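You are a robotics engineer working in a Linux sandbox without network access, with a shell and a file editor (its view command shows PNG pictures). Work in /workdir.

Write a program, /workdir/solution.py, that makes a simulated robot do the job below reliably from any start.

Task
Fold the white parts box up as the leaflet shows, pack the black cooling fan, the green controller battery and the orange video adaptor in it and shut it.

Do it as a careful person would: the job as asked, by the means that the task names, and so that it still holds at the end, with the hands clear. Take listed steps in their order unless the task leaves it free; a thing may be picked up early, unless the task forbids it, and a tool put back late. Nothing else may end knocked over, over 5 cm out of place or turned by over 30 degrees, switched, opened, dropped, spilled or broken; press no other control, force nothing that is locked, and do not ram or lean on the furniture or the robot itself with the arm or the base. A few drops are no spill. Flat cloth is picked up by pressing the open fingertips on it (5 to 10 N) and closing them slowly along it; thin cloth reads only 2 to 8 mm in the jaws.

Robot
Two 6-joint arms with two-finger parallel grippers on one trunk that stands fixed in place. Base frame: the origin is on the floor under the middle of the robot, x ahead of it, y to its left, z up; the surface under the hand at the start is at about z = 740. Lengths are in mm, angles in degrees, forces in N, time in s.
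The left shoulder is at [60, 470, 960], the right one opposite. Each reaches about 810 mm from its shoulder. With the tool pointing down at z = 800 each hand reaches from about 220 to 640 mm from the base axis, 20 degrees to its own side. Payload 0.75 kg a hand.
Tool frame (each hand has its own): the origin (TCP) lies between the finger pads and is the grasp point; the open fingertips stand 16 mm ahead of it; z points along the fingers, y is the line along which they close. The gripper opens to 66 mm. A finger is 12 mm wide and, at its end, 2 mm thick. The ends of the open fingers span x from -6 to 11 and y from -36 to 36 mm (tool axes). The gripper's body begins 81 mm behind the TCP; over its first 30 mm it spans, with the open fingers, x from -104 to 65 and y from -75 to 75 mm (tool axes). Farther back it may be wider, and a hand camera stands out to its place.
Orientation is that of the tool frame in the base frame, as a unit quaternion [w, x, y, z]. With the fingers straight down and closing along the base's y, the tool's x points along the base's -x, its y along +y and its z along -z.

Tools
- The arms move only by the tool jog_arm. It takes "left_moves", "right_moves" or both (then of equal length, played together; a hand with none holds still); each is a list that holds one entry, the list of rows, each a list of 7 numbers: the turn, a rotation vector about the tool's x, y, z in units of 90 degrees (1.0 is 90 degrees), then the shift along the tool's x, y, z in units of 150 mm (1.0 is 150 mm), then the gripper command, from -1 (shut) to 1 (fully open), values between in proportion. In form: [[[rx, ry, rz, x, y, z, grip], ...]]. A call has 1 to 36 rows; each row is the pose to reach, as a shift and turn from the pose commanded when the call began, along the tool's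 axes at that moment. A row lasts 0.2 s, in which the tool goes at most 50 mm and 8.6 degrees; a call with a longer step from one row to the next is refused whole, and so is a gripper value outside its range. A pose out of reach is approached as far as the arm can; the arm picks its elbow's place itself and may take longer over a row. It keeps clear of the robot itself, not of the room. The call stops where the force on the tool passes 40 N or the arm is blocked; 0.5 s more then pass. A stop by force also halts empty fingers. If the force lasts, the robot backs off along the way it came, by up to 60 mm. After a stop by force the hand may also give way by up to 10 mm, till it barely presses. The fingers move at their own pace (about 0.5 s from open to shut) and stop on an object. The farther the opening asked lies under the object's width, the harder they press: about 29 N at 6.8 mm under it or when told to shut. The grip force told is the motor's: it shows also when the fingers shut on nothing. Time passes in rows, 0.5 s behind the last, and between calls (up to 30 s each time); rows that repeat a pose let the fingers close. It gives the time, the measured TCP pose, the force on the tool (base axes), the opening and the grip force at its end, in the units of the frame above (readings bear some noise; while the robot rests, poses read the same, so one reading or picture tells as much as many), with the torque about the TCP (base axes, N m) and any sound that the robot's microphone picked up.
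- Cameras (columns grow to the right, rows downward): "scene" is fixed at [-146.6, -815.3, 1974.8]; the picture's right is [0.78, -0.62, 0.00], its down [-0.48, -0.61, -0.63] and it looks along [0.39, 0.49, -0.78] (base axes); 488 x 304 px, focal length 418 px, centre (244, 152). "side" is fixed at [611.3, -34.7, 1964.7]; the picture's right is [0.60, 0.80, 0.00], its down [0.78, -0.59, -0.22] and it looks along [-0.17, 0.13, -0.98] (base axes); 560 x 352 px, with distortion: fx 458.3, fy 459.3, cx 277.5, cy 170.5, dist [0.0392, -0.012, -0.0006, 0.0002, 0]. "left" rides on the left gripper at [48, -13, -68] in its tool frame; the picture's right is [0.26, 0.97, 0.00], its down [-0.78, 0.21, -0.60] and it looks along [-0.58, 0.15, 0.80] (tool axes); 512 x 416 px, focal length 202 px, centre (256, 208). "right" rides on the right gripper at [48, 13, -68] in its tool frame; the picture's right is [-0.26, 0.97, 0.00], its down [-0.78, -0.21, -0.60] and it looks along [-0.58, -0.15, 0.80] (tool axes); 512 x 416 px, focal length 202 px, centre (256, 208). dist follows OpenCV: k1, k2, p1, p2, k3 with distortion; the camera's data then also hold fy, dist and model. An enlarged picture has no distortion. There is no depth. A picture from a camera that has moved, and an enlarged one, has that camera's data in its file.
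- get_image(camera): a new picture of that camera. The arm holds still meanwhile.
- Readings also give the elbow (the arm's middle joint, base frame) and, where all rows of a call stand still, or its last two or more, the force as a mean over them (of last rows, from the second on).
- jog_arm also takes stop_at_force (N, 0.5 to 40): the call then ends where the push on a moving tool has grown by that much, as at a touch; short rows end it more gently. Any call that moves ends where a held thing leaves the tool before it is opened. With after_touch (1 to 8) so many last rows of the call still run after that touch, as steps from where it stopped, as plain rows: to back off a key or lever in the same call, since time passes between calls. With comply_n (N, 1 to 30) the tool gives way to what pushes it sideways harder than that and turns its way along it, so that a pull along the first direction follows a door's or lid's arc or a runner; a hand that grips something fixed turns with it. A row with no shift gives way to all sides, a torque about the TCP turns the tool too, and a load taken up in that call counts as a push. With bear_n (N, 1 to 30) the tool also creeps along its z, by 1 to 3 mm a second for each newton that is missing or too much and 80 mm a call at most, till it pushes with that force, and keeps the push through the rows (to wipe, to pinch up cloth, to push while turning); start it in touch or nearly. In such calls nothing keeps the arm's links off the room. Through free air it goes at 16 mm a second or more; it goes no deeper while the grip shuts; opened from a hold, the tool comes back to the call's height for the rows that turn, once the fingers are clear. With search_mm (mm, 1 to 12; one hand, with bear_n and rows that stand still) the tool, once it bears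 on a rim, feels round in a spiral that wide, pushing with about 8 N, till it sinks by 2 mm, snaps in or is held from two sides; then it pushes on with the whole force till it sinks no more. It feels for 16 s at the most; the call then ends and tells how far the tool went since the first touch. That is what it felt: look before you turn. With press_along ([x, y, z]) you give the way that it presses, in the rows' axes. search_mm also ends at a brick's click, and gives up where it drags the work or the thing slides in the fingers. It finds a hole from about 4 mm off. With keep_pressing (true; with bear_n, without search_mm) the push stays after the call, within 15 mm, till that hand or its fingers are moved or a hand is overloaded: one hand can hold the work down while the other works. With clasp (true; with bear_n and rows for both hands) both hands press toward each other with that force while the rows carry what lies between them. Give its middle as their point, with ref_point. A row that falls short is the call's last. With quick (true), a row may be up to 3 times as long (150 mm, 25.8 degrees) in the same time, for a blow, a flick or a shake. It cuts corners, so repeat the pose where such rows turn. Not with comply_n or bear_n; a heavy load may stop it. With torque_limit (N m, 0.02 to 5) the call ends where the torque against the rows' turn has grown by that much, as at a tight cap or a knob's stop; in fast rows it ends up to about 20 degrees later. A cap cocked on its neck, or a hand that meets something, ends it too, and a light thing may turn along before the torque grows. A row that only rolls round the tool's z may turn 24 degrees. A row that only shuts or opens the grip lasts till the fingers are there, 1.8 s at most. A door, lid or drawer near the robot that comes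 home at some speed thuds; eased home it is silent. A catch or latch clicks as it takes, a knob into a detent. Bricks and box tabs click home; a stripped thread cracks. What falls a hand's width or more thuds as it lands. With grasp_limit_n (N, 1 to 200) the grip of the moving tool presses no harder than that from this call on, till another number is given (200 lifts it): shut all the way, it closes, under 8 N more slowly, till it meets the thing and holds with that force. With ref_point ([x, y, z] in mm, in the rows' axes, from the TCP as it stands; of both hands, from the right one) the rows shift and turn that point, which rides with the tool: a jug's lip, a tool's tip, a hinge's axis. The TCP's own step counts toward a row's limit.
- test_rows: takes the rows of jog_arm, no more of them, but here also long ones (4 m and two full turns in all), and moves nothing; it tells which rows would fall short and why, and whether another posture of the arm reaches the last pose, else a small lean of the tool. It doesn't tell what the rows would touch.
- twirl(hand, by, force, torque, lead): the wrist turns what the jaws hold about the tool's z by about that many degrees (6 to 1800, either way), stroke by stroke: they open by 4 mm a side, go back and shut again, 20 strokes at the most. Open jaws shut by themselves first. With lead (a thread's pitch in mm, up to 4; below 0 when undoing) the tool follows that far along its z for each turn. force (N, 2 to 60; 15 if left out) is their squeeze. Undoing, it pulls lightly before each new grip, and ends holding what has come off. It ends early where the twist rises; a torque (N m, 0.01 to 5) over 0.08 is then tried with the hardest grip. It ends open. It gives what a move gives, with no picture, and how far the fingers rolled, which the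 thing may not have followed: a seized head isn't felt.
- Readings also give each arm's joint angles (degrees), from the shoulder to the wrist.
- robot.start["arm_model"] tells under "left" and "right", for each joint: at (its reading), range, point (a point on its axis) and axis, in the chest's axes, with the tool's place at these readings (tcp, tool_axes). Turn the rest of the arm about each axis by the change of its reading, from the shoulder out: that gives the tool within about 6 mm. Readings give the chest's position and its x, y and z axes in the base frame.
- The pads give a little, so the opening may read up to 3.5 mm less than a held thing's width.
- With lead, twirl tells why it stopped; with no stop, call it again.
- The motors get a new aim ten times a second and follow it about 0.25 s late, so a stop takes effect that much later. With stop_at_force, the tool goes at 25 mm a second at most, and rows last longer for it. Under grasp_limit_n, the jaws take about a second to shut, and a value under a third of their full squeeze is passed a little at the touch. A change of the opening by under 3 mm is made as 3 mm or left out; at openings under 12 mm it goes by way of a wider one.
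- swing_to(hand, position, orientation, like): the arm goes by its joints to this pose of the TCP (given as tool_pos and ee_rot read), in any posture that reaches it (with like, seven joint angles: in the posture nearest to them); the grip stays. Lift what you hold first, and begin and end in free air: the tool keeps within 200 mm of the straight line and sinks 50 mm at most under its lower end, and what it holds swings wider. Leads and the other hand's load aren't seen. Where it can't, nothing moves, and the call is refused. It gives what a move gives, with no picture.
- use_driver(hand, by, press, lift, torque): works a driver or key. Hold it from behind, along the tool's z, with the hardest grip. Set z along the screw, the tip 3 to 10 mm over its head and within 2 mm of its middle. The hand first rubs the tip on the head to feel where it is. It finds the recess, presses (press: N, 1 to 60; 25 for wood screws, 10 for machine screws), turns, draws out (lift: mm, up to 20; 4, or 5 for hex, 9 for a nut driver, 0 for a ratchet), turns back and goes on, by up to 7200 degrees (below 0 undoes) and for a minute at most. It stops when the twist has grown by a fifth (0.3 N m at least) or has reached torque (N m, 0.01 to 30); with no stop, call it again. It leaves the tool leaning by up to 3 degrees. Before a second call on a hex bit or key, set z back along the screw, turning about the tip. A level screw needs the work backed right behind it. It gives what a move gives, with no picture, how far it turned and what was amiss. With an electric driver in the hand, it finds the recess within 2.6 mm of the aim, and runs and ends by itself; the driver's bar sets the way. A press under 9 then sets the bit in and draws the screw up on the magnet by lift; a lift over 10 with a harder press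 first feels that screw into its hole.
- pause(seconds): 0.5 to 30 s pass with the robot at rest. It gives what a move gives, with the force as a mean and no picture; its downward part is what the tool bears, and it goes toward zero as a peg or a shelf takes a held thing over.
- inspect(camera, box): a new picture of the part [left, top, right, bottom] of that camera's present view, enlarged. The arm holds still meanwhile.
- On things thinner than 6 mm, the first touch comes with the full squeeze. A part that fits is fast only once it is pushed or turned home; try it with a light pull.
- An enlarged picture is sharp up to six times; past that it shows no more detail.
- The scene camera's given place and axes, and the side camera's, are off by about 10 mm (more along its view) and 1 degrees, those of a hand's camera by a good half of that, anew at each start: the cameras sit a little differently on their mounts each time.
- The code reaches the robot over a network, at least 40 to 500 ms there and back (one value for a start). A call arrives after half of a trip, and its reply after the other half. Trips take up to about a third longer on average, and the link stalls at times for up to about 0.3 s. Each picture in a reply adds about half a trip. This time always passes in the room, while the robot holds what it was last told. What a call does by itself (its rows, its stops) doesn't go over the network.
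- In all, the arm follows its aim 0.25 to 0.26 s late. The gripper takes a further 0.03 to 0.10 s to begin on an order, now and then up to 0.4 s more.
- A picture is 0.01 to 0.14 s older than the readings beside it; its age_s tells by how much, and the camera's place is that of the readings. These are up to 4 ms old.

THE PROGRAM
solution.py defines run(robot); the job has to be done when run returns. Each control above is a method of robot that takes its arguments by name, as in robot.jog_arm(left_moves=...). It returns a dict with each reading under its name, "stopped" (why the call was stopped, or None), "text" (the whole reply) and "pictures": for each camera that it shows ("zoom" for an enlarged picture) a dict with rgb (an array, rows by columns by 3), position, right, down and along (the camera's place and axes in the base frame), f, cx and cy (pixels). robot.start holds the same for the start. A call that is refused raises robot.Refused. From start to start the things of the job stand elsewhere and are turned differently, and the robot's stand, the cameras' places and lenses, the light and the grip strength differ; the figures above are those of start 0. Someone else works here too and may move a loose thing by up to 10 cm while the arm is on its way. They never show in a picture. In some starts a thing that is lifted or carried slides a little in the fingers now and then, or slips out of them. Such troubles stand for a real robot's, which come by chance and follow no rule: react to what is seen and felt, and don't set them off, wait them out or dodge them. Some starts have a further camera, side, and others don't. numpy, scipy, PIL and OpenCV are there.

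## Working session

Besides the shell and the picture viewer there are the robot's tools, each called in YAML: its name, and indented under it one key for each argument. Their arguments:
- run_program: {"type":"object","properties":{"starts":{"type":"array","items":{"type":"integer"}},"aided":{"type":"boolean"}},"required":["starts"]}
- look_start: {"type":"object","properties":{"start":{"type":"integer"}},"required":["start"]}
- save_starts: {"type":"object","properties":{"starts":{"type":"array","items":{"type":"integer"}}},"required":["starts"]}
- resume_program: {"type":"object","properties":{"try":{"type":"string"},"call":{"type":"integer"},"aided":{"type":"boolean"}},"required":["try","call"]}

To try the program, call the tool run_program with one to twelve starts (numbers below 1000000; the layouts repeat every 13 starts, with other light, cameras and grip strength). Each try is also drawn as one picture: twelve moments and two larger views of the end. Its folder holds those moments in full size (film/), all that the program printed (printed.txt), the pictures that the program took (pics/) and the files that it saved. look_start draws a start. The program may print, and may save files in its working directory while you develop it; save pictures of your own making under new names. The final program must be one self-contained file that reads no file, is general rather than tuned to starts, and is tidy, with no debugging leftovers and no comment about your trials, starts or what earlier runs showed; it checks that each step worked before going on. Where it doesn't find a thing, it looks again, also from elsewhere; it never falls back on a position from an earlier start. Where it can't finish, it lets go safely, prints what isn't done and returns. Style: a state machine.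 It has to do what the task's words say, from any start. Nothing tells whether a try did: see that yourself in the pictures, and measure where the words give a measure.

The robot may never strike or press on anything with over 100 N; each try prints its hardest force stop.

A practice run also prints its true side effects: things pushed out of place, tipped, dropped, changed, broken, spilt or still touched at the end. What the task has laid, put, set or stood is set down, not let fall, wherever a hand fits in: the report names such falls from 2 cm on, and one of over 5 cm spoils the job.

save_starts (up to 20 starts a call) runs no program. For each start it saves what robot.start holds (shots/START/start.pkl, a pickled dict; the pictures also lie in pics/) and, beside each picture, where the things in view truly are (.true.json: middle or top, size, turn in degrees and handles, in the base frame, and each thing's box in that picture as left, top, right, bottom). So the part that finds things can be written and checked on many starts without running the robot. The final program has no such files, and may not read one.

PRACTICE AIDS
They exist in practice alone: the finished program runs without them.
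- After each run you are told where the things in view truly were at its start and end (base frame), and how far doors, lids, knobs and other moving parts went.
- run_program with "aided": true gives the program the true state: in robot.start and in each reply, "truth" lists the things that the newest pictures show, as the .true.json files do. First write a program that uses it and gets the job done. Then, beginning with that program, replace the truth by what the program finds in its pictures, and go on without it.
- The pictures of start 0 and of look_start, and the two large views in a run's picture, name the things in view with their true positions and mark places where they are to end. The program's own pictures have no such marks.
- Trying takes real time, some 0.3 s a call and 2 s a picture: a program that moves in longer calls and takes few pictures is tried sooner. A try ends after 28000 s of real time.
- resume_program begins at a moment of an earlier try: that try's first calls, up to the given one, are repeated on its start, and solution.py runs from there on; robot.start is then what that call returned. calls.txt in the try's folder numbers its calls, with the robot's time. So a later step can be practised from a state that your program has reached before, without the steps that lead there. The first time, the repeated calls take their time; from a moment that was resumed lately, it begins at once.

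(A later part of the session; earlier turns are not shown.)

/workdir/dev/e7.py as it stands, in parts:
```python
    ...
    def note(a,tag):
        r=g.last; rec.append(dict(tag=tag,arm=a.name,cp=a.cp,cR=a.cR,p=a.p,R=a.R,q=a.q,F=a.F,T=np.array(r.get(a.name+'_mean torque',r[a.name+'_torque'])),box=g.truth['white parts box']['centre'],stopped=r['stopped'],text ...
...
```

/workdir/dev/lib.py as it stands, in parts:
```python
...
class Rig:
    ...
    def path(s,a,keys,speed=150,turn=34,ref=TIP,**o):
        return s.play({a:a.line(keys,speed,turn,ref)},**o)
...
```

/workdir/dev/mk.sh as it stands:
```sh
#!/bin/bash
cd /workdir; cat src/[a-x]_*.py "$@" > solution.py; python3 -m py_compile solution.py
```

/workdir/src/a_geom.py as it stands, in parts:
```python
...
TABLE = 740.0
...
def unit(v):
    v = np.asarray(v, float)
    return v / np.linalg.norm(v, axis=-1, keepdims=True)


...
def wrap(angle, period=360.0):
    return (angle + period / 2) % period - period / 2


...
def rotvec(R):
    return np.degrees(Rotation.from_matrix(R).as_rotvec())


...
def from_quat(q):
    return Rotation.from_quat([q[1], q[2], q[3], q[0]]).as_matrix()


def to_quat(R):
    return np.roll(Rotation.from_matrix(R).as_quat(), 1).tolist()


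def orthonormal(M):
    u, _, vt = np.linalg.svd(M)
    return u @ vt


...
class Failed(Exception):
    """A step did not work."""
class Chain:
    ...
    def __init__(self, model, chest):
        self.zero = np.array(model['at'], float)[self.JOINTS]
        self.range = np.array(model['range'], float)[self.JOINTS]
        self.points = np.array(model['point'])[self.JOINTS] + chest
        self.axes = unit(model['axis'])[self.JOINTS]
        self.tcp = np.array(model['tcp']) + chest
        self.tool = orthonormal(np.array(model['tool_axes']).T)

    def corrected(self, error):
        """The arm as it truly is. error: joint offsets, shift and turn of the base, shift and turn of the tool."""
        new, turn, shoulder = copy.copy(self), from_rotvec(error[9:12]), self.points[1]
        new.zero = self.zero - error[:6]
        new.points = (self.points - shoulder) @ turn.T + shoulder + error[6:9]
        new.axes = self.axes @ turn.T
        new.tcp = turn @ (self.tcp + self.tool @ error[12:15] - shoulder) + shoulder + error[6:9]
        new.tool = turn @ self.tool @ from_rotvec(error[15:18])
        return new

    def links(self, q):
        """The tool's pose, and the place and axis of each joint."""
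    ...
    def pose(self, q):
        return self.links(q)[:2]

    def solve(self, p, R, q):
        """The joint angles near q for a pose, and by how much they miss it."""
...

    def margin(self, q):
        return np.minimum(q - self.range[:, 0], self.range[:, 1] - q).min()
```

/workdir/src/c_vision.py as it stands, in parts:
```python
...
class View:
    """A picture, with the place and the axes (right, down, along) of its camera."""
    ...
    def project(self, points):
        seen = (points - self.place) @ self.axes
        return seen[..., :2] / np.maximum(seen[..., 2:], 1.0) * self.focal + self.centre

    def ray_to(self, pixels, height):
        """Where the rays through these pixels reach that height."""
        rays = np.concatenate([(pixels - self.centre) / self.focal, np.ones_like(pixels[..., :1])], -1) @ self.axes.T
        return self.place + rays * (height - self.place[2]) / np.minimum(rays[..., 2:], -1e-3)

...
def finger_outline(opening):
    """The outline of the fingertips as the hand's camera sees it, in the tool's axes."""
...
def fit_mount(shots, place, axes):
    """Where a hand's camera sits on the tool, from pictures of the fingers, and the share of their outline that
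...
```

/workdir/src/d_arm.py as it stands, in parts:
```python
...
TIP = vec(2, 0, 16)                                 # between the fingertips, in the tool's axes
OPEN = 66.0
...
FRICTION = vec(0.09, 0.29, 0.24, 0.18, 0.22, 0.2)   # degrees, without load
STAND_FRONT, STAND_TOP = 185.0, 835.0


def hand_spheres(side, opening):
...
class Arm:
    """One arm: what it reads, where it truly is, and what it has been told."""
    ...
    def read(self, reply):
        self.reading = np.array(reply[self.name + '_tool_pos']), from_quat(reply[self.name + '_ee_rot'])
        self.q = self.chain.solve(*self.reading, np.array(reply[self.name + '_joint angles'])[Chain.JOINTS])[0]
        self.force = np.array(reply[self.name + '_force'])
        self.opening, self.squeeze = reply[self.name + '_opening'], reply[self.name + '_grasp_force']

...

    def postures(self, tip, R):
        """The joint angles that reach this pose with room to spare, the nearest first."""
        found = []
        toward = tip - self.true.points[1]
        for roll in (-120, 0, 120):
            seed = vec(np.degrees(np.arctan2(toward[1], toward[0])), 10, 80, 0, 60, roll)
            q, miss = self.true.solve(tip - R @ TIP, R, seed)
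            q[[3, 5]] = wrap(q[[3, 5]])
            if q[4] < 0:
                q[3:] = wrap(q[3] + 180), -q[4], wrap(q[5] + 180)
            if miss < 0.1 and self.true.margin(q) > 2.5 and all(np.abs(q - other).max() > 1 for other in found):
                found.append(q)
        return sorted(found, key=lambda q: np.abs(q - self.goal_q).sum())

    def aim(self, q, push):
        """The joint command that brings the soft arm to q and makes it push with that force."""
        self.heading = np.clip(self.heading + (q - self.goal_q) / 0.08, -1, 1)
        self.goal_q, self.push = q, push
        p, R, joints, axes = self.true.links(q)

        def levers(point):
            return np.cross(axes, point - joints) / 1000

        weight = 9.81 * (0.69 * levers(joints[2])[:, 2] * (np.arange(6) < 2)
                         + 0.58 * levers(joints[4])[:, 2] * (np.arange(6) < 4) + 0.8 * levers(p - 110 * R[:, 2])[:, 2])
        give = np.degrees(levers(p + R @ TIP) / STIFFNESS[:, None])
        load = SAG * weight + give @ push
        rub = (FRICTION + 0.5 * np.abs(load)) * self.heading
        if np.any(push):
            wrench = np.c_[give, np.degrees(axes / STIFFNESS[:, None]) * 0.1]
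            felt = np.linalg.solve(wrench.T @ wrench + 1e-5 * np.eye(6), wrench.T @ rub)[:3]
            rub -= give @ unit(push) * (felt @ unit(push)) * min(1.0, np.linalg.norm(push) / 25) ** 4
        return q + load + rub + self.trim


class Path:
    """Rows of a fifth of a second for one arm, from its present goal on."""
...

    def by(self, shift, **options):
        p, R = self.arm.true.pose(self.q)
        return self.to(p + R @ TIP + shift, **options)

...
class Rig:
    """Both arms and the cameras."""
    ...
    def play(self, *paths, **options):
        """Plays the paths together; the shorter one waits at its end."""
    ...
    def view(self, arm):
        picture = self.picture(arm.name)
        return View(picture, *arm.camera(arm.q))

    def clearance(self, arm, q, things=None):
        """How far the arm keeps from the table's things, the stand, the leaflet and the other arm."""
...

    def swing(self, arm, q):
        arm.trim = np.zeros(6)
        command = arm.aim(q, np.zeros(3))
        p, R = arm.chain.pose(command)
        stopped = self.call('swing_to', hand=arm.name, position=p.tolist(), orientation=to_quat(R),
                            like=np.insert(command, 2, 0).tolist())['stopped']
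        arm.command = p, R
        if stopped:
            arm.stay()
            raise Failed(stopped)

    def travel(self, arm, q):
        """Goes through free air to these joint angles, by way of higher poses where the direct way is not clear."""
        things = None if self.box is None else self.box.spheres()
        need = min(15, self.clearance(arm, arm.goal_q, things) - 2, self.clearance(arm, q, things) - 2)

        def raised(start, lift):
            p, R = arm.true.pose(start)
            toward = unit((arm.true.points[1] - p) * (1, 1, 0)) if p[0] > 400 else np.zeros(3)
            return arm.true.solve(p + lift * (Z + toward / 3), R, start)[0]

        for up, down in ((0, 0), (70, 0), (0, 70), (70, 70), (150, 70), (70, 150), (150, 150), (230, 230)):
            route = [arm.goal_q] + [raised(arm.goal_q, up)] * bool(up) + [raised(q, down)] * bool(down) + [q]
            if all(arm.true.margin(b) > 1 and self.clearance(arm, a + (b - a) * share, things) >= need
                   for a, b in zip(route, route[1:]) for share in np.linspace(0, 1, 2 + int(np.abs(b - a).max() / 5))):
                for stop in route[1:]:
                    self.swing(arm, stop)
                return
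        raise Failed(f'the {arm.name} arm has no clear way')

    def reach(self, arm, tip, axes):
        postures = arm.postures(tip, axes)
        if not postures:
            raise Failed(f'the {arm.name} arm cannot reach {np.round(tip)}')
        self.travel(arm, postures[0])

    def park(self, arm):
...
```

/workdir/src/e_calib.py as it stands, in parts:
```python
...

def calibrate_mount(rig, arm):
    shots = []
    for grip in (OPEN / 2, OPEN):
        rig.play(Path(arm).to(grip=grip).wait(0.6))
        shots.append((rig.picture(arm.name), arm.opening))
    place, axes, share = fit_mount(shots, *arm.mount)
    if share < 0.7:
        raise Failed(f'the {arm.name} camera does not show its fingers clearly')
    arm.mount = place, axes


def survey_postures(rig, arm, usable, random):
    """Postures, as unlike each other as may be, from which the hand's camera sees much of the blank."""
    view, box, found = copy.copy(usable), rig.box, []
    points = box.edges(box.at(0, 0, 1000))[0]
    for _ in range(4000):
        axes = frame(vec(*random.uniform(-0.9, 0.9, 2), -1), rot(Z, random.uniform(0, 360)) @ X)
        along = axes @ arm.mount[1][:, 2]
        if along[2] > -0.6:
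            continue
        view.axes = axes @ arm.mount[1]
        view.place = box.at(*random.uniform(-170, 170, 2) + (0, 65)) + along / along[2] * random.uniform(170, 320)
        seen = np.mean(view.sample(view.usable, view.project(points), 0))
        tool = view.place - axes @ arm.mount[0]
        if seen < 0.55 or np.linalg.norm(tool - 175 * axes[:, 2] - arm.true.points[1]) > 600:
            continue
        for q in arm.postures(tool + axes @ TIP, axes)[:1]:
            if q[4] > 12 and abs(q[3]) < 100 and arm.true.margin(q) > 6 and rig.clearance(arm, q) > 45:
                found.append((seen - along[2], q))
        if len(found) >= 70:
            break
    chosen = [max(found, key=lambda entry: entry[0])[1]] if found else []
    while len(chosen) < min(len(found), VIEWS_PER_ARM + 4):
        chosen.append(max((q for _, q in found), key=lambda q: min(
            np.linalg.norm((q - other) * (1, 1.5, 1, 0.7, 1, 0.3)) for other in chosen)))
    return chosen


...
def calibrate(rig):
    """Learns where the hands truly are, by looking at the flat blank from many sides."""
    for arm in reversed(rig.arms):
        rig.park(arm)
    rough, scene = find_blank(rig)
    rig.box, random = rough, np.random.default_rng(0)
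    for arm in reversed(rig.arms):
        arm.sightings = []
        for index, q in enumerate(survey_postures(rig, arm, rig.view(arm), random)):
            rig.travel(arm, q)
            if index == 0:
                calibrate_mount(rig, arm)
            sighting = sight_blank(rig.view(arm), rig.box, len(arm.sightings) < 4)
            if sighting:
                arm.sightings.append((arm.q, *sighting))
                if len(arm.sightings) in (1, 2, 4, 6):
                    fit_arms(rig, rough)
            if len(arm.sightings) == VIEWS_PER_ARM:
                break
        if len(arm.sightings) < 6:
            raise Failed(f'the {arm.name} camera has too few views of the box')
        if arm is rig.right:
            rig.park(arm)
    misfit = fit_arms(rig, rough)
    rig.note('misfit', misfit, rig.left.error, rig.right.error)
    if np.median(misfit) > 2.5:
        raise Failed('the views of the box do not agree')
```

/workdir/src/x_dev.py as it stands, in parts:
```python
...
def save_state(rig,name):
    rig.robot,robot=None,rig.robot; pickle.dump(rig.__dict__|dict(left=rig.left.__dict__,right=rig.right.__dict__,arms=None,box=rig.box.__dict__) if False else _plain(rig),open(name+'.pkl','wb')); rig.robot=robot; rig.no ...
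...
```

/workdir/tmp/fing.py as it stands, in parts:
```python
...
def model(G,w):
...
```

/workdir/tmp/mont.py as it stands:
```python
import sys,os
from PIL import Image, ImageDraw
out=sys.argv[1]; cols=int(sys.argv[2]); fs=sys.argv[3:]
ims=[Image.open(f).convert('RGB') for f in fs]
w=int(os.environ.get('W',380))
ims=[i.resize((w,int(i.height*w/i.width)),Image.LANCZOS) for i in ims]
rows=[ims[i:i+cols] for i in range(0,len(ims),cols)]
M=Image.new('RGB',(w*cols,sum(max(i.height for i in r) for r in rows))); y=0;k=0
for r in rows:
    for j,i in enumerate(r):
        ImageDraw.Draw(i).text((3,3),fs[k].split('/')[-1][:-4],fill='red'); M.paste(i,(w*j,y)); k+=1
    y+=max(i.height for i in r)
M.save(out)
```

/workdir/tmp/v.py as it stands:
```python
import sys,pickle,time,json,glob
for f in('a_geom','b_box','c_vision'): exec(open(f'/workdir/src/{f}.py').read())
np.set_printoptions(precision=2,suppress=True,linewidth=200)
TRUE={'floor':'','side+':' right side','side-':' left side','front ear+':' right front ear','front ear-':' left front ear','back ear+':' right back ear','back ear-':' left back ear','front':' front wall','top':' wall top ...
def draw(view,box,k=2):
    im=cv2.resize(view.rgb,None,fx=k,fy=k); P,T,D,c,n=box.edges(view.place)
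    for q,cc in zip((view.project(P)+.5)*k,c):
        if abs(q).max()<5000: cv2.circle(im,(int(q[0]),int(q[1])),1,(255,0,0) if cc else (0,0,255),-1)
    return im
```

```bash
cd /workdir; W=400 python3 tmp/mont.py tmp/m.png 4 runs/025_start12/pics/044_left.png runs/025_start12/pics/047_left.png runs/025_start3/pics/008_right.png runs/025_start3/pics/011_right.png runs/025_start12/pics/000_left.png runs/025_start3/pics/000_right.png runs/025_start12/pics/040_left.png runs/025_start3/pics/004_right.png; cat runs/025_start3/pics/008_right.json | head -50 | tr -d ' \n'
```

```text
{"position":[205.0,88.7,1046.6],"right":[0.5295,-0.8041,-0.2705],"down":[-0.8473,-0.5168,-0.1224],"along":[-0.0414,0.2939,-0.9549],"f":202.0,"cx":256.0,"cy":208.0,"age_s":0.097}Traceback (most recent call last):
  File "/workdir/tmp/mont.py", line 4, in <module>
    ims=[Image.open(f).convert('RGB') for f in fs]
         ~~~~~~~~~~^^^
    fp = builtins.open(filename, "rb")
FileNotFoundError: [Errno 2] No such file or directory: 'runs/025_start3/pics/011_right.png'
```

View /workdir/tmp/m.png

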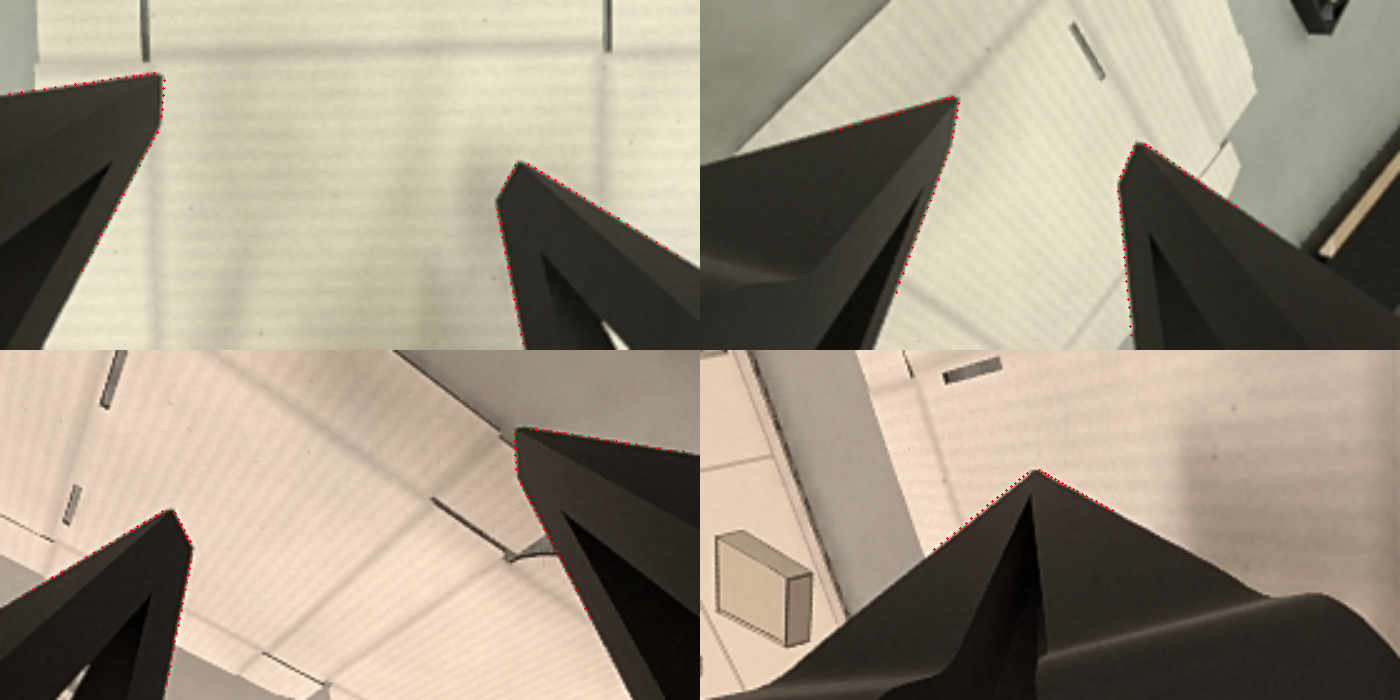

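```bash
cd /workdir; ls runs/025_start3/pics | grep png | tr '\n' ' '; cat > tmp/t1.py <<'E'
exec(open('/workdir/tmp/v.py').read())
from PIL import Image
def load(f):
    j=json.load(open(f[:-4]+'.json')); j['rgb']=np.array(Image.open(f).convert('RGB')); return j
out=[]
for s,a,fs in((12,'left',sorted(glob.glob('runs/025_start12/pics/*left.png'))[-2:]),(3,'right',sorted(glob.glob('runs/025_start3/pics/*right.png'))[-2:])):
    st=pickle.load(open(f'shots/{s}/start.pkl','rb')); v=View(st['pictures'][a]); p=np.array(st[a+'_tool_pos']); R=from_quat(st[a+'_ee_rot'])
    mount=(v.place-p)@R, R.T@v.axes
    shots=[(load(f),w) for f,w in zip(fs,(33,66))]
    pl,ax,sh=fit_mount(shots,*mount); print(s,pl-mount[0],rotvec(ax@mount[1].T),sh)
    for pic,w in shots:
        v=View(pic,pl,ax); im=cv2.resize(v.rgb,None,fx=2,fy=2)
        for q in (v.project(finger_outline(w)[0])+.5)*2: cv2.circle(im,(int(q[0]),int(q[1])),1,(255,0,0),-1)
        out.append(im[330:760,200:900])
cv2.imwrite('tmp/m.png',np.vstack([np.hstack(out[:2]),np.hstack(out[2:])])[...,::-1])
E
python3 tmp/t1.py
```

```text
000_left.png 000_right.png 000_scene.png 000_side.png 003_scene.png 004_right.png 008_right.png 010_right.png 12 [-0.4   3.6  -0.76] [0.33 0.26 0.06] 0.5852272727272727
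3 [ 6.29  3.06 -2.89] [-0.44  0.15 -0.15] 0.5738636363636364
```

View /workdir/tmp/m.png

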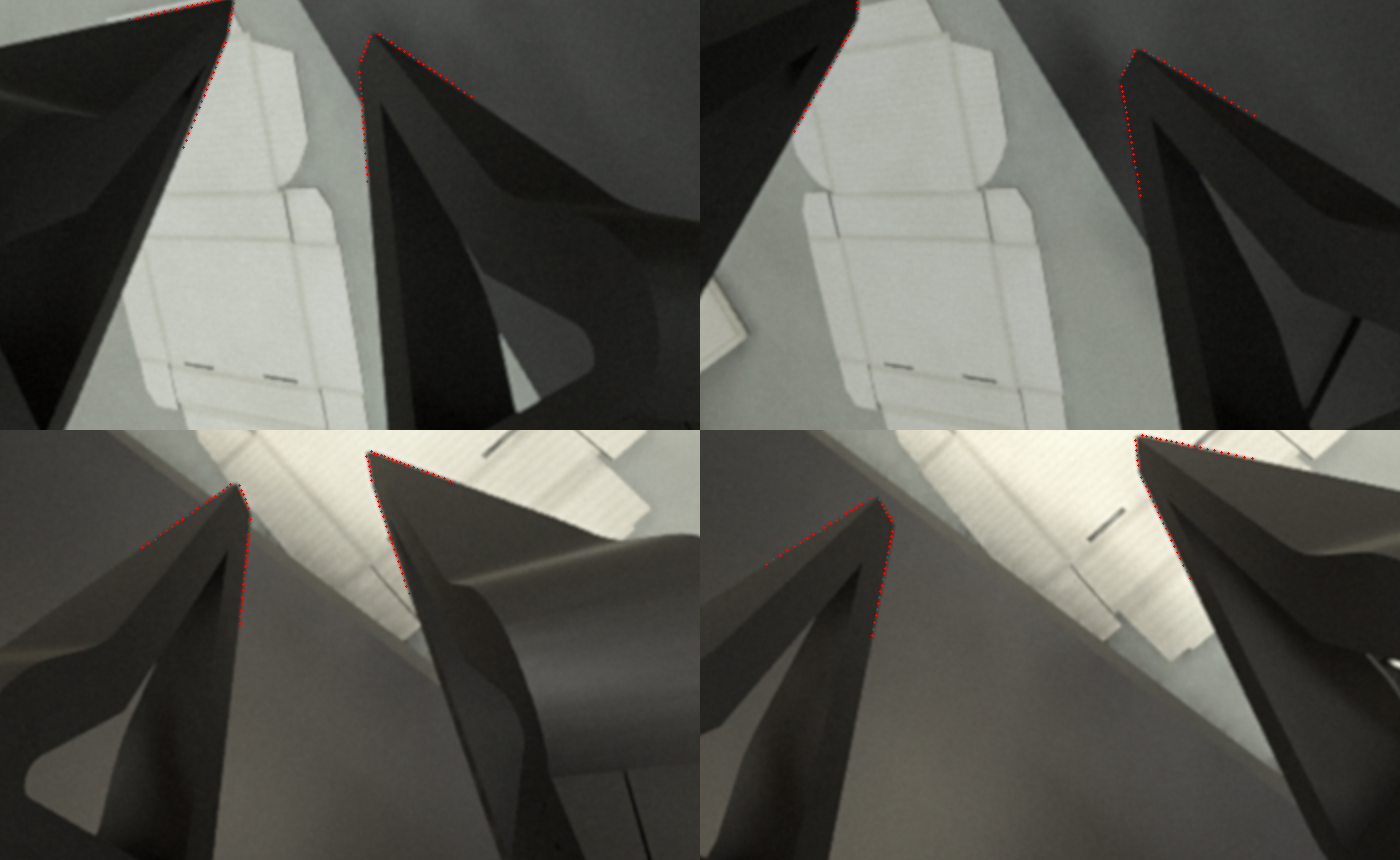

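```bash
cd /workdir; python3 - <<'E'
import json
t=json.load(open('shots/0/pics/000_scene.true.json')) if __import__('os').path.exists('shots/0/pics/000_scene.true.json') else None
import glob
f=glob.glob('shots/0/**/*scene*.true.json',recursive=True)[0]
t=json.load(open(f))
t=t if isinstance(t,list) else list(t.values())[0]
for e in t:
    if any(k in e['name'] for k in('lid','inner','fan','leaflet')) or e['name']=='white parts box': print(json.dumps(e)[:520])
E
ls dev runs | tr '\n' ' '
```

```text
dev: body.py dry.py e1.py e10.py e11.py e12.py e2.py e3.py e4.py e5.py e6.py e7.py e8.py e9.py f1.py kin.py lib.py mk.sh model.py  runs: 002_start0 003_start7 004_start1 005_start1 006_start1 007_start1 008_start1 009_start1 009_start6 010_start1 011_start1 012_start1 013_start1 014_start1 015_start1 016_start1 017_start1 018_start1 019_start1 020_start1 021_start1 022_start0 022_start1 022_start2 022_start3 022_start6 023_start1 024_start1 025_start0 025_start12 025_start2 025_start3 Traceback (most recent call last):
  File "<stdin>", line 7, in <module>
TypeError: 'float' object is not iterable
```

```bash
cd /workdir; ls -t dev/e*.py | head -3; sed -n 1,200p $(grep -l "def scoop" dev/*.py | xargs ls -t | head -1) | cut -c1-220 | head -90
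```

```text
dev/e12.py
dev/e11.py
dev/e10.py
def run(robot):
    g=Rig(robot); L,R=g.L,g.R
    g.swing(R,(330,-300,1000),frame(-Z,Y)); g.swing(L,(340,90,900),frame(-Z,X))
    o,B=g.boxframe(); P=o+B@np.array([0,50,3.]); D=frame(-Z,X)
    g.go(L,P+Z*25,D,g=0); g.path(L,[dict(p=P),dict(F=-6*Z,n=2),dict(p=P+[35,270,0]),dict(F=[0,0,0],n=1),dict(p=P+[35,270,40])],speed=70); g.log('dragged',L)
    g.pic('scene')
    def scoop(edge,inward,r,S,N,top):
        o,B=g.boxframe(); E=o+B@np.array([*edge,0.]); U=B@np.array([*inward,0.]); s=1
        D=frame(-Z,U); ax=np.cross(Z,U)
        A=lambda:np.array([0,s*L.open/2,16]); Bf=lambda:np.array([0,-s*L.open/2,16])
        st=lambda:'A %s B %s'%tuple(np.round([U@(L.at(f())-E),L.at(f())[2]-740],1) for f in(A,Bf))
        g.go(L,E+U*30+25*Z,rot(ax,-2.2)@D,g=66,F=[0,0,0])
        g.path(L,[dict(p=E+U*30+2*Z),dict(F=-N*Z,n=3)],speed=40); g.log('--- land '+st(),L)
        for i in range(3):
            h=L.at(Bf())[2]-L.at(A())[2]+2.8
            if abs(h-.3)<.25: break
            g.go(L,R=rot(ax,-(h-.3)/66*57.3)@L.gR,n=2); g.log('level '+st(),L)
        g.go(L,g=0,n=1,grasp_limit_n=S); g.log('close '+st(),L)
        pa=L.at(A()); pa[2]=743
        g.go(L,pa+Z*1.5,R=rot(ax,top)@D,ref=A(),turn=20); g.log(f'turn {top} '+st(),L)
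        g.path(L,[dict(F=-3*Z,n=2),dict(g=L.open+7,n=1),dict(n=2)]); g.log('let go '+st(),L)
        g.path(L,[dict(F=[0,0,0],p=L.goal()+Z*40)]); g.log('up',L)
        g.read(robot.pause(seconds=5)); g.log('later')
    scoop((-131,0),(1,0),44.5,9,15,38)
    for goal,hold in((125,0),(125,5),(125,10),(125,20),(125,30),(140,10)):
        o,B=g.boxframe(); U=B[:,0]; C=o+B@np.array([-86.5,0,1.4]); now=g.truth['left side']['now']
        t=lambda a:-U*np.cos(np.radians(a))+Z*np.sin(np.radians(a))
        Rt=lambda a:frame(-t(a),t(a+90))
        a0=max(now,42); P=C+t(now)*24
        g.go(L,P+t(a0)*45,Rt(a0),g=24,grasp_limit_n=200); g.go(L,P,speed=80); g.path(L,[dict(g=0,n=1),dict(n=3)]); g.log('pinch',L)
        g.path(L,[dict(p=C+t(a)*24,R=Rt(a)) for a in np.linspace(a0,goal,2+int(abs(goal-a0)//7))]); g.log(f'fold {goal}',L)
        if hold: g.read(robot.pause(seconds=hold))
        back=max(now,60); g.path(L,[dict(p=C+t(a)*24,R=Rt(a)) for a in np.linspace(goal,back+8,2+int(abs(goal-back)//7))]+[dict(g=30,n=4),dict(n=2),dict(p=C+t(back+8)*70)]); g.log(f'free after {hold}',L)
    g.read(robot.pause(seconds=30)); g.log('much later'); g.pic('left'); g.pic('scene')
```

```bash
cd /workdir; python3 - <<'E'
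import json,glob
f=glob.glob('shots/0/**/*scene*.true.json',recursive=True)[0]
t=json.load(open(f)); print(t.keys() if isinstance(t,dict) else '')
t=[v for v in t.values() if isinstance(v,list)][0]
for e in t:
    if any(k in e['name'] for k in('box lid','inner','fan','leaflet')) or e['name']=='white parts box': print(json.dumps(e)[:520])
E
cat > tmp/tab.py <<'E'
import json,glob
for s in range(13):
    f=glob.glob(f'/workdir/shots/{s}/**/*scene*.true.json',recursive=True)[0]
    t=[v for v in json.load(open(f)).values() if isinstance(v,list)][0]
    print(s,[(e['name'][:9],[int(v) for v in e['centre']],[int(v) for v in e['size']],int(e.get('yaw',0))) for e in t if 'centre' in e and not any(k in e['name'] for k in('box','fan','batt','adapt'))])
E
python3 tmp/tab.py | cut -c1-330; W=488 python3 tmp/mont.py tmp/m.png 3 $(for s in 0 2 3 6 8 12; do ls shots/$s/pics/*scene.png|head -1; done)
```

```text
dict_keys(['time_s', 'things'])
{"name": "white parts box", "centre": [420.0, 224.0, 741.0], "size": [173.0, 153.0, 3.0], "yaw": 10.0, "tilt": 0, "foot_top_z": [740.0, 743.0], "box": [171, 98, 229, 140]}
{"name": "black cooling fan", "centre": [400.0, -43.0, 748.0], "size": [50.0, 50.0, 16.0], "yaw": 25.0, "tilt": 0, "foot_top_z": [740.0, 756.0], "box": [228, 153, 245, 169]}
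{"name": "white parts box inner wall", "centre": [445.0, 76.0, 741.0], "handles": [[448.0, 62.0, 741.0]], "moves": "turns", "axis": [-0.99, -0.17, 0.0], "pivot": [441.0, 98.0, 741.0], "now": 0.0, "shut_open": [90.0, 0.0], "box": [208, 123, 245, 152]}
{"name": "white parts box lid", "centre": [387.0, 415.0, 741.0], "moves": "turns", "axis": [0.99, 0.17, 0.0], "pivot": [400.0, 344.0, 741.0], "now": 0.0, "shut_open": [90.0, 0.0], "box": [143, 78, 194, 114]}
0 []
1 []
2 [('green tes', [415, -338, 745], [11, 11, 48], 90), ('red test ', [445, -362, 745], [11, 11, 48], 90), ('yellow te', [475, -354, 745], [11, 11, 48], 90), ('white tes', [505, -346, 745], [11, 11, 48], 90)]
3 [('leaflet', [746, 180, 873], [420, 193, 265], -85)]
4 []
5 [('green tes', [415, -388, 745], [11, 11, 48], 90)]
6 [('green tes', [415, -238, 745], [11, 11, 48], 90)]
7 [('green tes', [415, -388, 745], [11, 11, 48], 90), ('red test ', [445, -412, 745], [11, 11, 48], 90)]
8 [('green tes', [415, -338, 745], [11, 11, 48], 90)]
9 []
10 [('green tes', [415, -338, 745], [11, 11, 48], 90), ('red test ', [445, -362, 745], [11, 11, 48], 90), ('white tes', [505, -346, 745], [11, 11, 48], 90)]
11 []
12 [('yellow te', [475, -304, 745], [11, 11, 48], 90)]
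```

View /workdir/tmp/m.png

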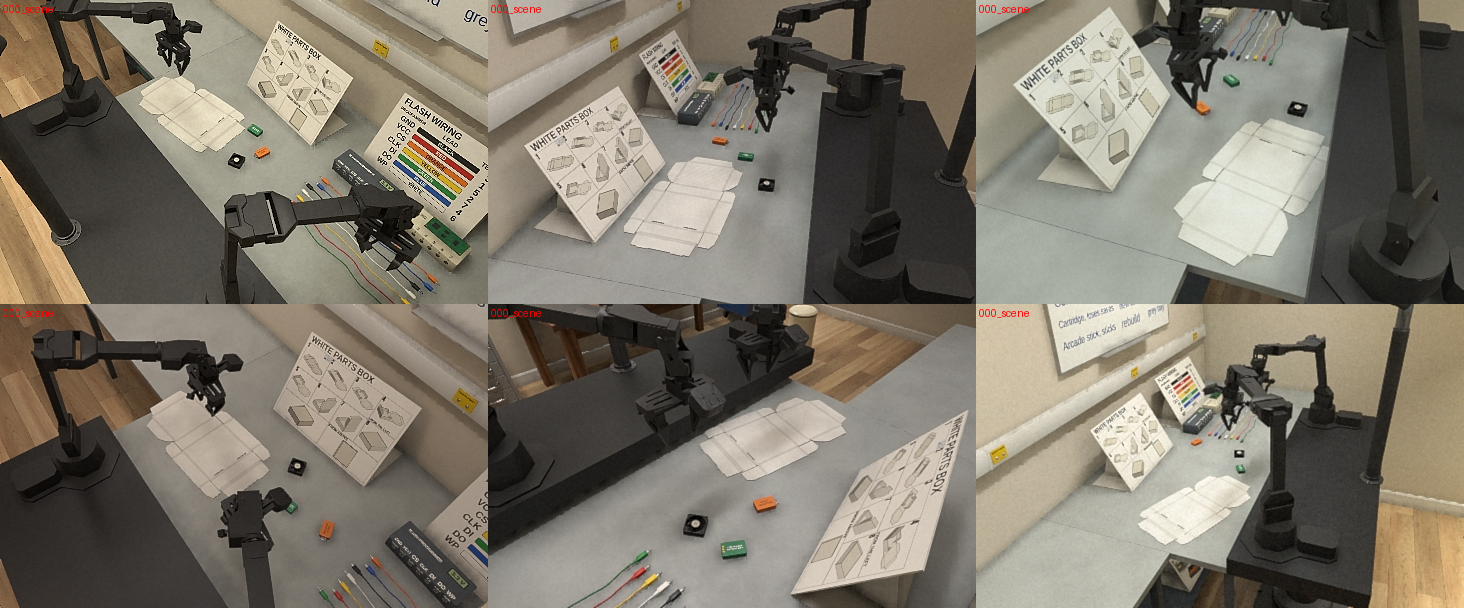

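```bash
cd /workdir; python3 - <<'E'
import pickle,numpy as np
np.set_printoptions(precision=3,suppress=True,linewidth=200)
for s in (0,5):
  st=pickle.load(open(f'shots/{s}/start.pkl','rb'))
  for a in ('left','right')[:2-s//5]:
    m=st['arm_model'][a]
    for k in ('at','range','point','axis','tcp','tool_axes'): print(a,k,np.array(m[k]).tolist())
E
```

```text
left at [40.01, 4.92, 0.0, 87.49, 0.13, 88.45, 39.8]
left range [[-175.0, 175.0], [-104.0, 70.0], [0.0, 0.0], [2.0, 178.0], [-175.0, 175.0], [-105.0, 126.0], [-175.0, 175.0]]
left point [[60.0, 470.0, -48.1], [60.0, 470.0, 0.0], [60.0, 470.0, 0.0], [125.1, 415.3, 293.8], [278.2, 286.8, 285.4], [354.7, 222.6, 281.2], [353.3, 223.4, 176.4]]
left axis [[0.0, 0.0, -1.0], [0.643, 0.7659, 0.0], [0.0, 0.0, 0.0], [0.643, 0.7659, 0.0], [-0.7652, 0.6424, 0.0421], [0.6429, 0.7659, -0.0022], [0.013, -0.008, 0.9999]]
left tcp [352.2, 224.2, 81.5]
left tool_axes [[-0.9999, 0.0029, 0.0122], [0.003, 1.0, 0.008], [-0.0122, 0.008, -0.9999]]
right at [-30.54, 2.17, 0.0, 95.85, -0.12, 83.62, -30.43]
right range [[-175.0, 175.0], [-104.0, 70.0], [0.0, 0.0], [2.0, 178.0], [-175.0, 175.0], [-105.0, 126.0], [-175.0, 175.0]]
right point [[60.0, -470.0, -48.0], [60.0, -470.0, 0.0], [60.0, -470.0, 0.0], [121.0, -506.0, 297.5], [291.6, -606.6, 269.6], [376.9, -656.9, 255.7], [374.2, -655.6, 151.0]]
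right axis [[0.0, 0.0, 1.0], [0.5081, 0.8613, 0.0], [0.0, 0.0, 0.0], [0.5081, 0.8613, 0.0], [0.8529, -0.5031, -0.1394], [0.5079, 0.8614, -0.0021], [-0.0256, 0.0127, -0.9996]]
right tcp [371.8, -654.4, 56.0]
right tool_axes [[-0.9997, 0.0022, 0.0249], [0.0025, 0.9999, 0.0127], [-0.0248, 0.0127, -0.9996]]
left at [44.94, 24.06, 0.0, 72.87, 0.08, 84.02, 44.71]
left range [[-175.0, 175.0], [-104.0, 70.0], [0.0, 0.0], [2.0, 178.0], [-175.0, 175.0], [-105.0, 126.0], [-175.0, 175.0]]
left point [[60.0, 470.0, -48.0], [60.0, 470.0, 0.0], [60.0, 470.0, 0.0], [185.1, 345.2, 249.6], [325.6, 204.9, 225.5], [395.9, 134.8, 213.4], [394.5, 135.9, 108.7]]
left axis [[0.0, 0.0, -1.0], [0.7064, 0.7078, 0.0], [0.0, 0.0, 0.0], [0.7064, 0.7078, 0.0], [-0.7026, 0.7012, 0.1207], [0.7063, 0.7079, -0.0014], [0.0128, -0.0108, 0.9999]]
left tcp [393.4, 137.0, 13.7]
left tool_axes [[-0.9999, 0.003, 0.0121], [0.0031, 0.9999, 0.0108], [-0.012, 0.0108, -0.9999]]
```

```bash
cd /workdir; python3 - <<'E'
import re
def sub(f,a,b,n=1):
    s=open(f).read(); assert a in s,(f,a); open(f,'w').write(s.replace(a,b,n))
g='src/a_geom.py'
sub(g,"""        self.axes = unit(model['axis'])[self.JOINTS]
        self.tcp = np.array(model['tcp']) + chest
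        self.tool = orthonormal(np.array(model['tool_axes']).T)
""","""        self.axes = unit(np.array(model['axis'])[self.JOINTS])
        self.tcp = np.array(model['tcp']) + chest
        self.tool = orthonormal(np.array(model['tool_axes']).T)
        self.offsets, self.upright = np.zeros(6), self.links(np.zeros(6))
""")
sub(g,"        new.zero = self.zero - error[:6]\n","        new.zero, new.offsets = self.zero - error[:6], error[:6]\n")
sub(g,"""    def margin(self, q):
        return np.minimum(q - self.range[:, 0], self.range[:, 1] - q).min()
""","""    def estimate(self, p, R):
        \"\"\"Nearly the joint angles for each of many poses, with the elbow up (nan where it is too far).\"\"\"
        tcp, tool, joints, axes = self.upright
        upper = joints[2] - joints[1]
        a, b = np.linalg.norm(upper), np.linalg.norm(joints[4] - joints[2])
        wrist = p - np.linalg.norm(tcp - joints[4]) * R[..., 2] - joints[1]
        span = np.linalg.norm(wrist, axis=-1)
        heading, lean = np.arctan2(wrist[..., 1], wrist[..., 0]), np.arccos(wrist[..., 2] / span)
        shoulder = lean - np.arccos(np.clip((a * a + span ** 2 - b * b) / (2 * a * span), -1, 1))
        shoulder -= np.arctan2(upper[0], upper[2])
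        forearm = lean + np.arccos(np.clip((b * b + span ** 2 - a * a) / (2 * b * span), -1, 1))
        turn = Rotation.from_euler('ZY', np.c_[heading.ravel(), forearm.ravel()]).as_matrix()
        M = (turn.transpose(0, 2, 1) @ R.reshape(-1, 3, 3) @ tool.T).reshape(R.shape)
        q = np.stack([heading, shoulder, forearm - shoulder, np.arctan2(M[..., 1, 2], M[..., 0, 2]),
                      np.arccos(np.clip(M[..., 2, 2], -1, 1)), np.arctan2(M[..., 2, 1], -M[..., 2, 0])], -1)
        q = wrap(np.degrees(q) * np.sign(axes.sum(1)) - self.offsets)
        return np.where(span[..., None] < a + b, q, np.nan)

    def margin(self, q):
        return np.nan_to_num(np.minimum(q - self.range[:, 0], self.range[:, 1] - q).min(-1), nan=-90)
""")
sub(g,"""def to_quat(R):
    return np.roll(Rotation.from_matrix(R).as_quat(), 1).tolist()


""","")
d='src/d_arm.py'
s=open(d).read()
a=s.index("    def postures(self"); b=s.index("    def aim(self")
s=s[:a]+'''    def posture(self, tip, R):
        """The joint angles that reach this pose with room to spare, or None."""
        q = self.true.estimate(tip - R @ TIP, R)
        if self.true.margin(q) > 0:
            q, miss = self.true.solve(tip - R @ TIP, R, q)
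            if miss < 0.1 and self.true.margin(q) > 1.5 and q[4] > 5:
                return q
        return None

'''+s[b:]
s=s.replace('''    def by(self, shift''','''    def swing(self, goal):
        """Goes to these joint angles, all joints together."""
        shares = np.linspace(0, 1, 41)
        poses = [self.arm.true.pose(self.q + (goal - self.q) * share) for share in shares]
        steps = [max(np.linalg.norm(p1 - p0) / 40, np.linalg.norm(rotvec(R0.T @ R1)) / 7.8, np.abs(goal - self.q).max() / 560)
                 for (p0, R0), (p1, R1) in zip(poses, poses[1:])]
        lengths = np.r_[0, np.cumsum(steps)]
        for share in np.interp(np.linspace(0, lengths[-1], int(lengths[-1]) + 2)[1:], lengths, shares):
            self.rows.append((self.q + (goal - self.q) * share, self.grip, self.push))
        self.q = self.rows[-1][0]
        return self

    def by(self, shift''')
a=s.index("    def swing(self, arm, q):"); b=s.index("    def travel(self")
s=s[:a]+s[b:]
s=s.replace('''                for stop in route[1:]:
                    self.swing(arm, stop)
                return
''','''                path, arm.trim = Path(arm), np.zeros(6)
                for stop in route[1:]:
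                    path.swing(stop)
                return self.play(path)
''')
s=s.replace('''        postures = arm.postures(tip, axes)
        if not postures:
            raise Failed(f'the {arm.name} arm cannot reach {np.round(tip)}')
        self.travel(arm, postures[0])
''','''        q = arm.posture(tip, axes)
        if q is None:
            raise Failed(f'the {arm.name} arm cannot reach {np.round(tip)}')
        self.travel(arm, q)
''')
open(d,'w').write(s)
c='src/e_calib.py'
sub(c,"""    place, axes, share = fit_mount(shots, *arm.mount)
    if share < 0.7:
        raise Failed(f'the {arm.name} camera does not show its fingers clearly')
    arm.mount = place, axes
""","""    place, axes, share = fit_mount(shots, *arm.mount)
    if share > 0.75:
        arm.mount = place, axes
    return share > 0.75
""")
sub(c,"""def calibrate_mount(rig, arm):
""","""def calibrate_mount(rig, arm):
    \"\"\"Learns the camera's place on the hand; tells whether the fingers showed clearly enough for it.\"\"\"
""")
sub(c,"""        for q in arm.postures(tool + axes @ TIP, axes)[:1]:
            if q[4] > 12 and abs(q[3]) < 100 and arm.true.margin(q) > 6 and rig.clearance(arm, q) > 45:
                found.append((seen - along[2], q))
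""","""        q = arm.posture(tool + axes @ TIP, axes)
        if q is not None and q[4] > 12 and abs(q[3]) < 100 and arm.true.margin(q) > 6 and rig.clearance(arm, q) > 45:
            backdrop = view.ray_to(view.project(finger_outline(OPEN)[0] @ axes.T + tool), TABLE)
            found.append((seen - along[2] + np.mean((backdrop[:, 0] > 260) & (backdrop[:, 1] < TABLE_END)), q))
""")
sub(c,"""        arm.sightings = []
        for index, q in enumerate(survey_postures(rig, arm, rig.view(arm), random)):
            rig.travel(arm, q)
            if index == 0:
                calibrate_mount(rig, arm)
""","""        arm.sightings, mounted = [], False
        for q in survey_postures(rig, arm, rig.view(arm), random):
            rig.travel(arm, q)
            mounted = mounted or calibrate_mount(rig, arm)
""")
sub(c,"if len(arm.sightings) < 6:","if len(arm.sightings) < 6 or not mounted:")
sub(d,"STAND_FRONT, STAND_TOP = 185.0, 835.0\n","STAND_FRONT, STAND_TOP = 185.0, 835.0\nTABLE_END = 475.0\n")
E
cat > tmp/t2.py <<'E'
import pickle
for f in('a_geom','b_box','c_vision','d_arm'): exec(open(f'/workdir/src/{f}.py').read())
st=pickle.load(open('shots/0/start.pkl','rb')); rng=np.random.default_rng(0)
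for n in('left','right'):
    a=Arm(n,st); ch=a.chain.corrected(np.r_[rng.normal(0,3,6),np.zeros(12)])
    qs=np.c_[rng.uniform(-60,60,5),rng.uniform(0,60,5),rng.uniform(30,120,5),rng.uniform(-150,150,5),rng.uniform(10,110,5),rng.uniform(-170,170,5)]
    P=[ch.pose(q) for q in qs]
    print(np.round(ch.estimate(np.array([p for p,R in P]),np.array([R for p,R in P]))-qs,2).tolist(), ch.estimate(*P[0]).shape)
E
python3 tmp/t2.py
cat > dev/f1.py <<'E'
def run(robot):
    rig=Rig(robot); t=time.process_time()
    try: calibrate(rig)
    except Failed as e: print('FAILED',e); return
    rig.note('cpu',time.process_time()-t,'box',rig.box.middle,rig.box.yaw); rig.log('truth')
    save_state(rig,'cal')
E
dev/mk.sh dev/f1.py
```

```text
[[0.01, -0.0, -0.0, -0.0, -0.0, -0.01], [0.01, 0.01, -0.02, 0.01, 0.01, 0.01], [0.01, -0.01, 0.01, -0.01, 0.0, 0.01], [0.01, -0.01, 0.01, -0.01, -0.0, -0.0], [0.01, 0.01, -0.02, 0.0, 0.01, -0.01]] (6,)
[[-0.01, 0.01, -0.01, -0.04, 0.0, 0.02], [0.0, -0.03, 0.04, -0.01, 0.0, 0.02], [0.02, 0.01, -0.03, 0.01, 0.0, -0.01], [0.01, -0.03, 0.05, 0.0, -0.02, 0.02], [0.02, 0.01, -0.01, -0.02, 0.01, 0.02]] (6,)
```

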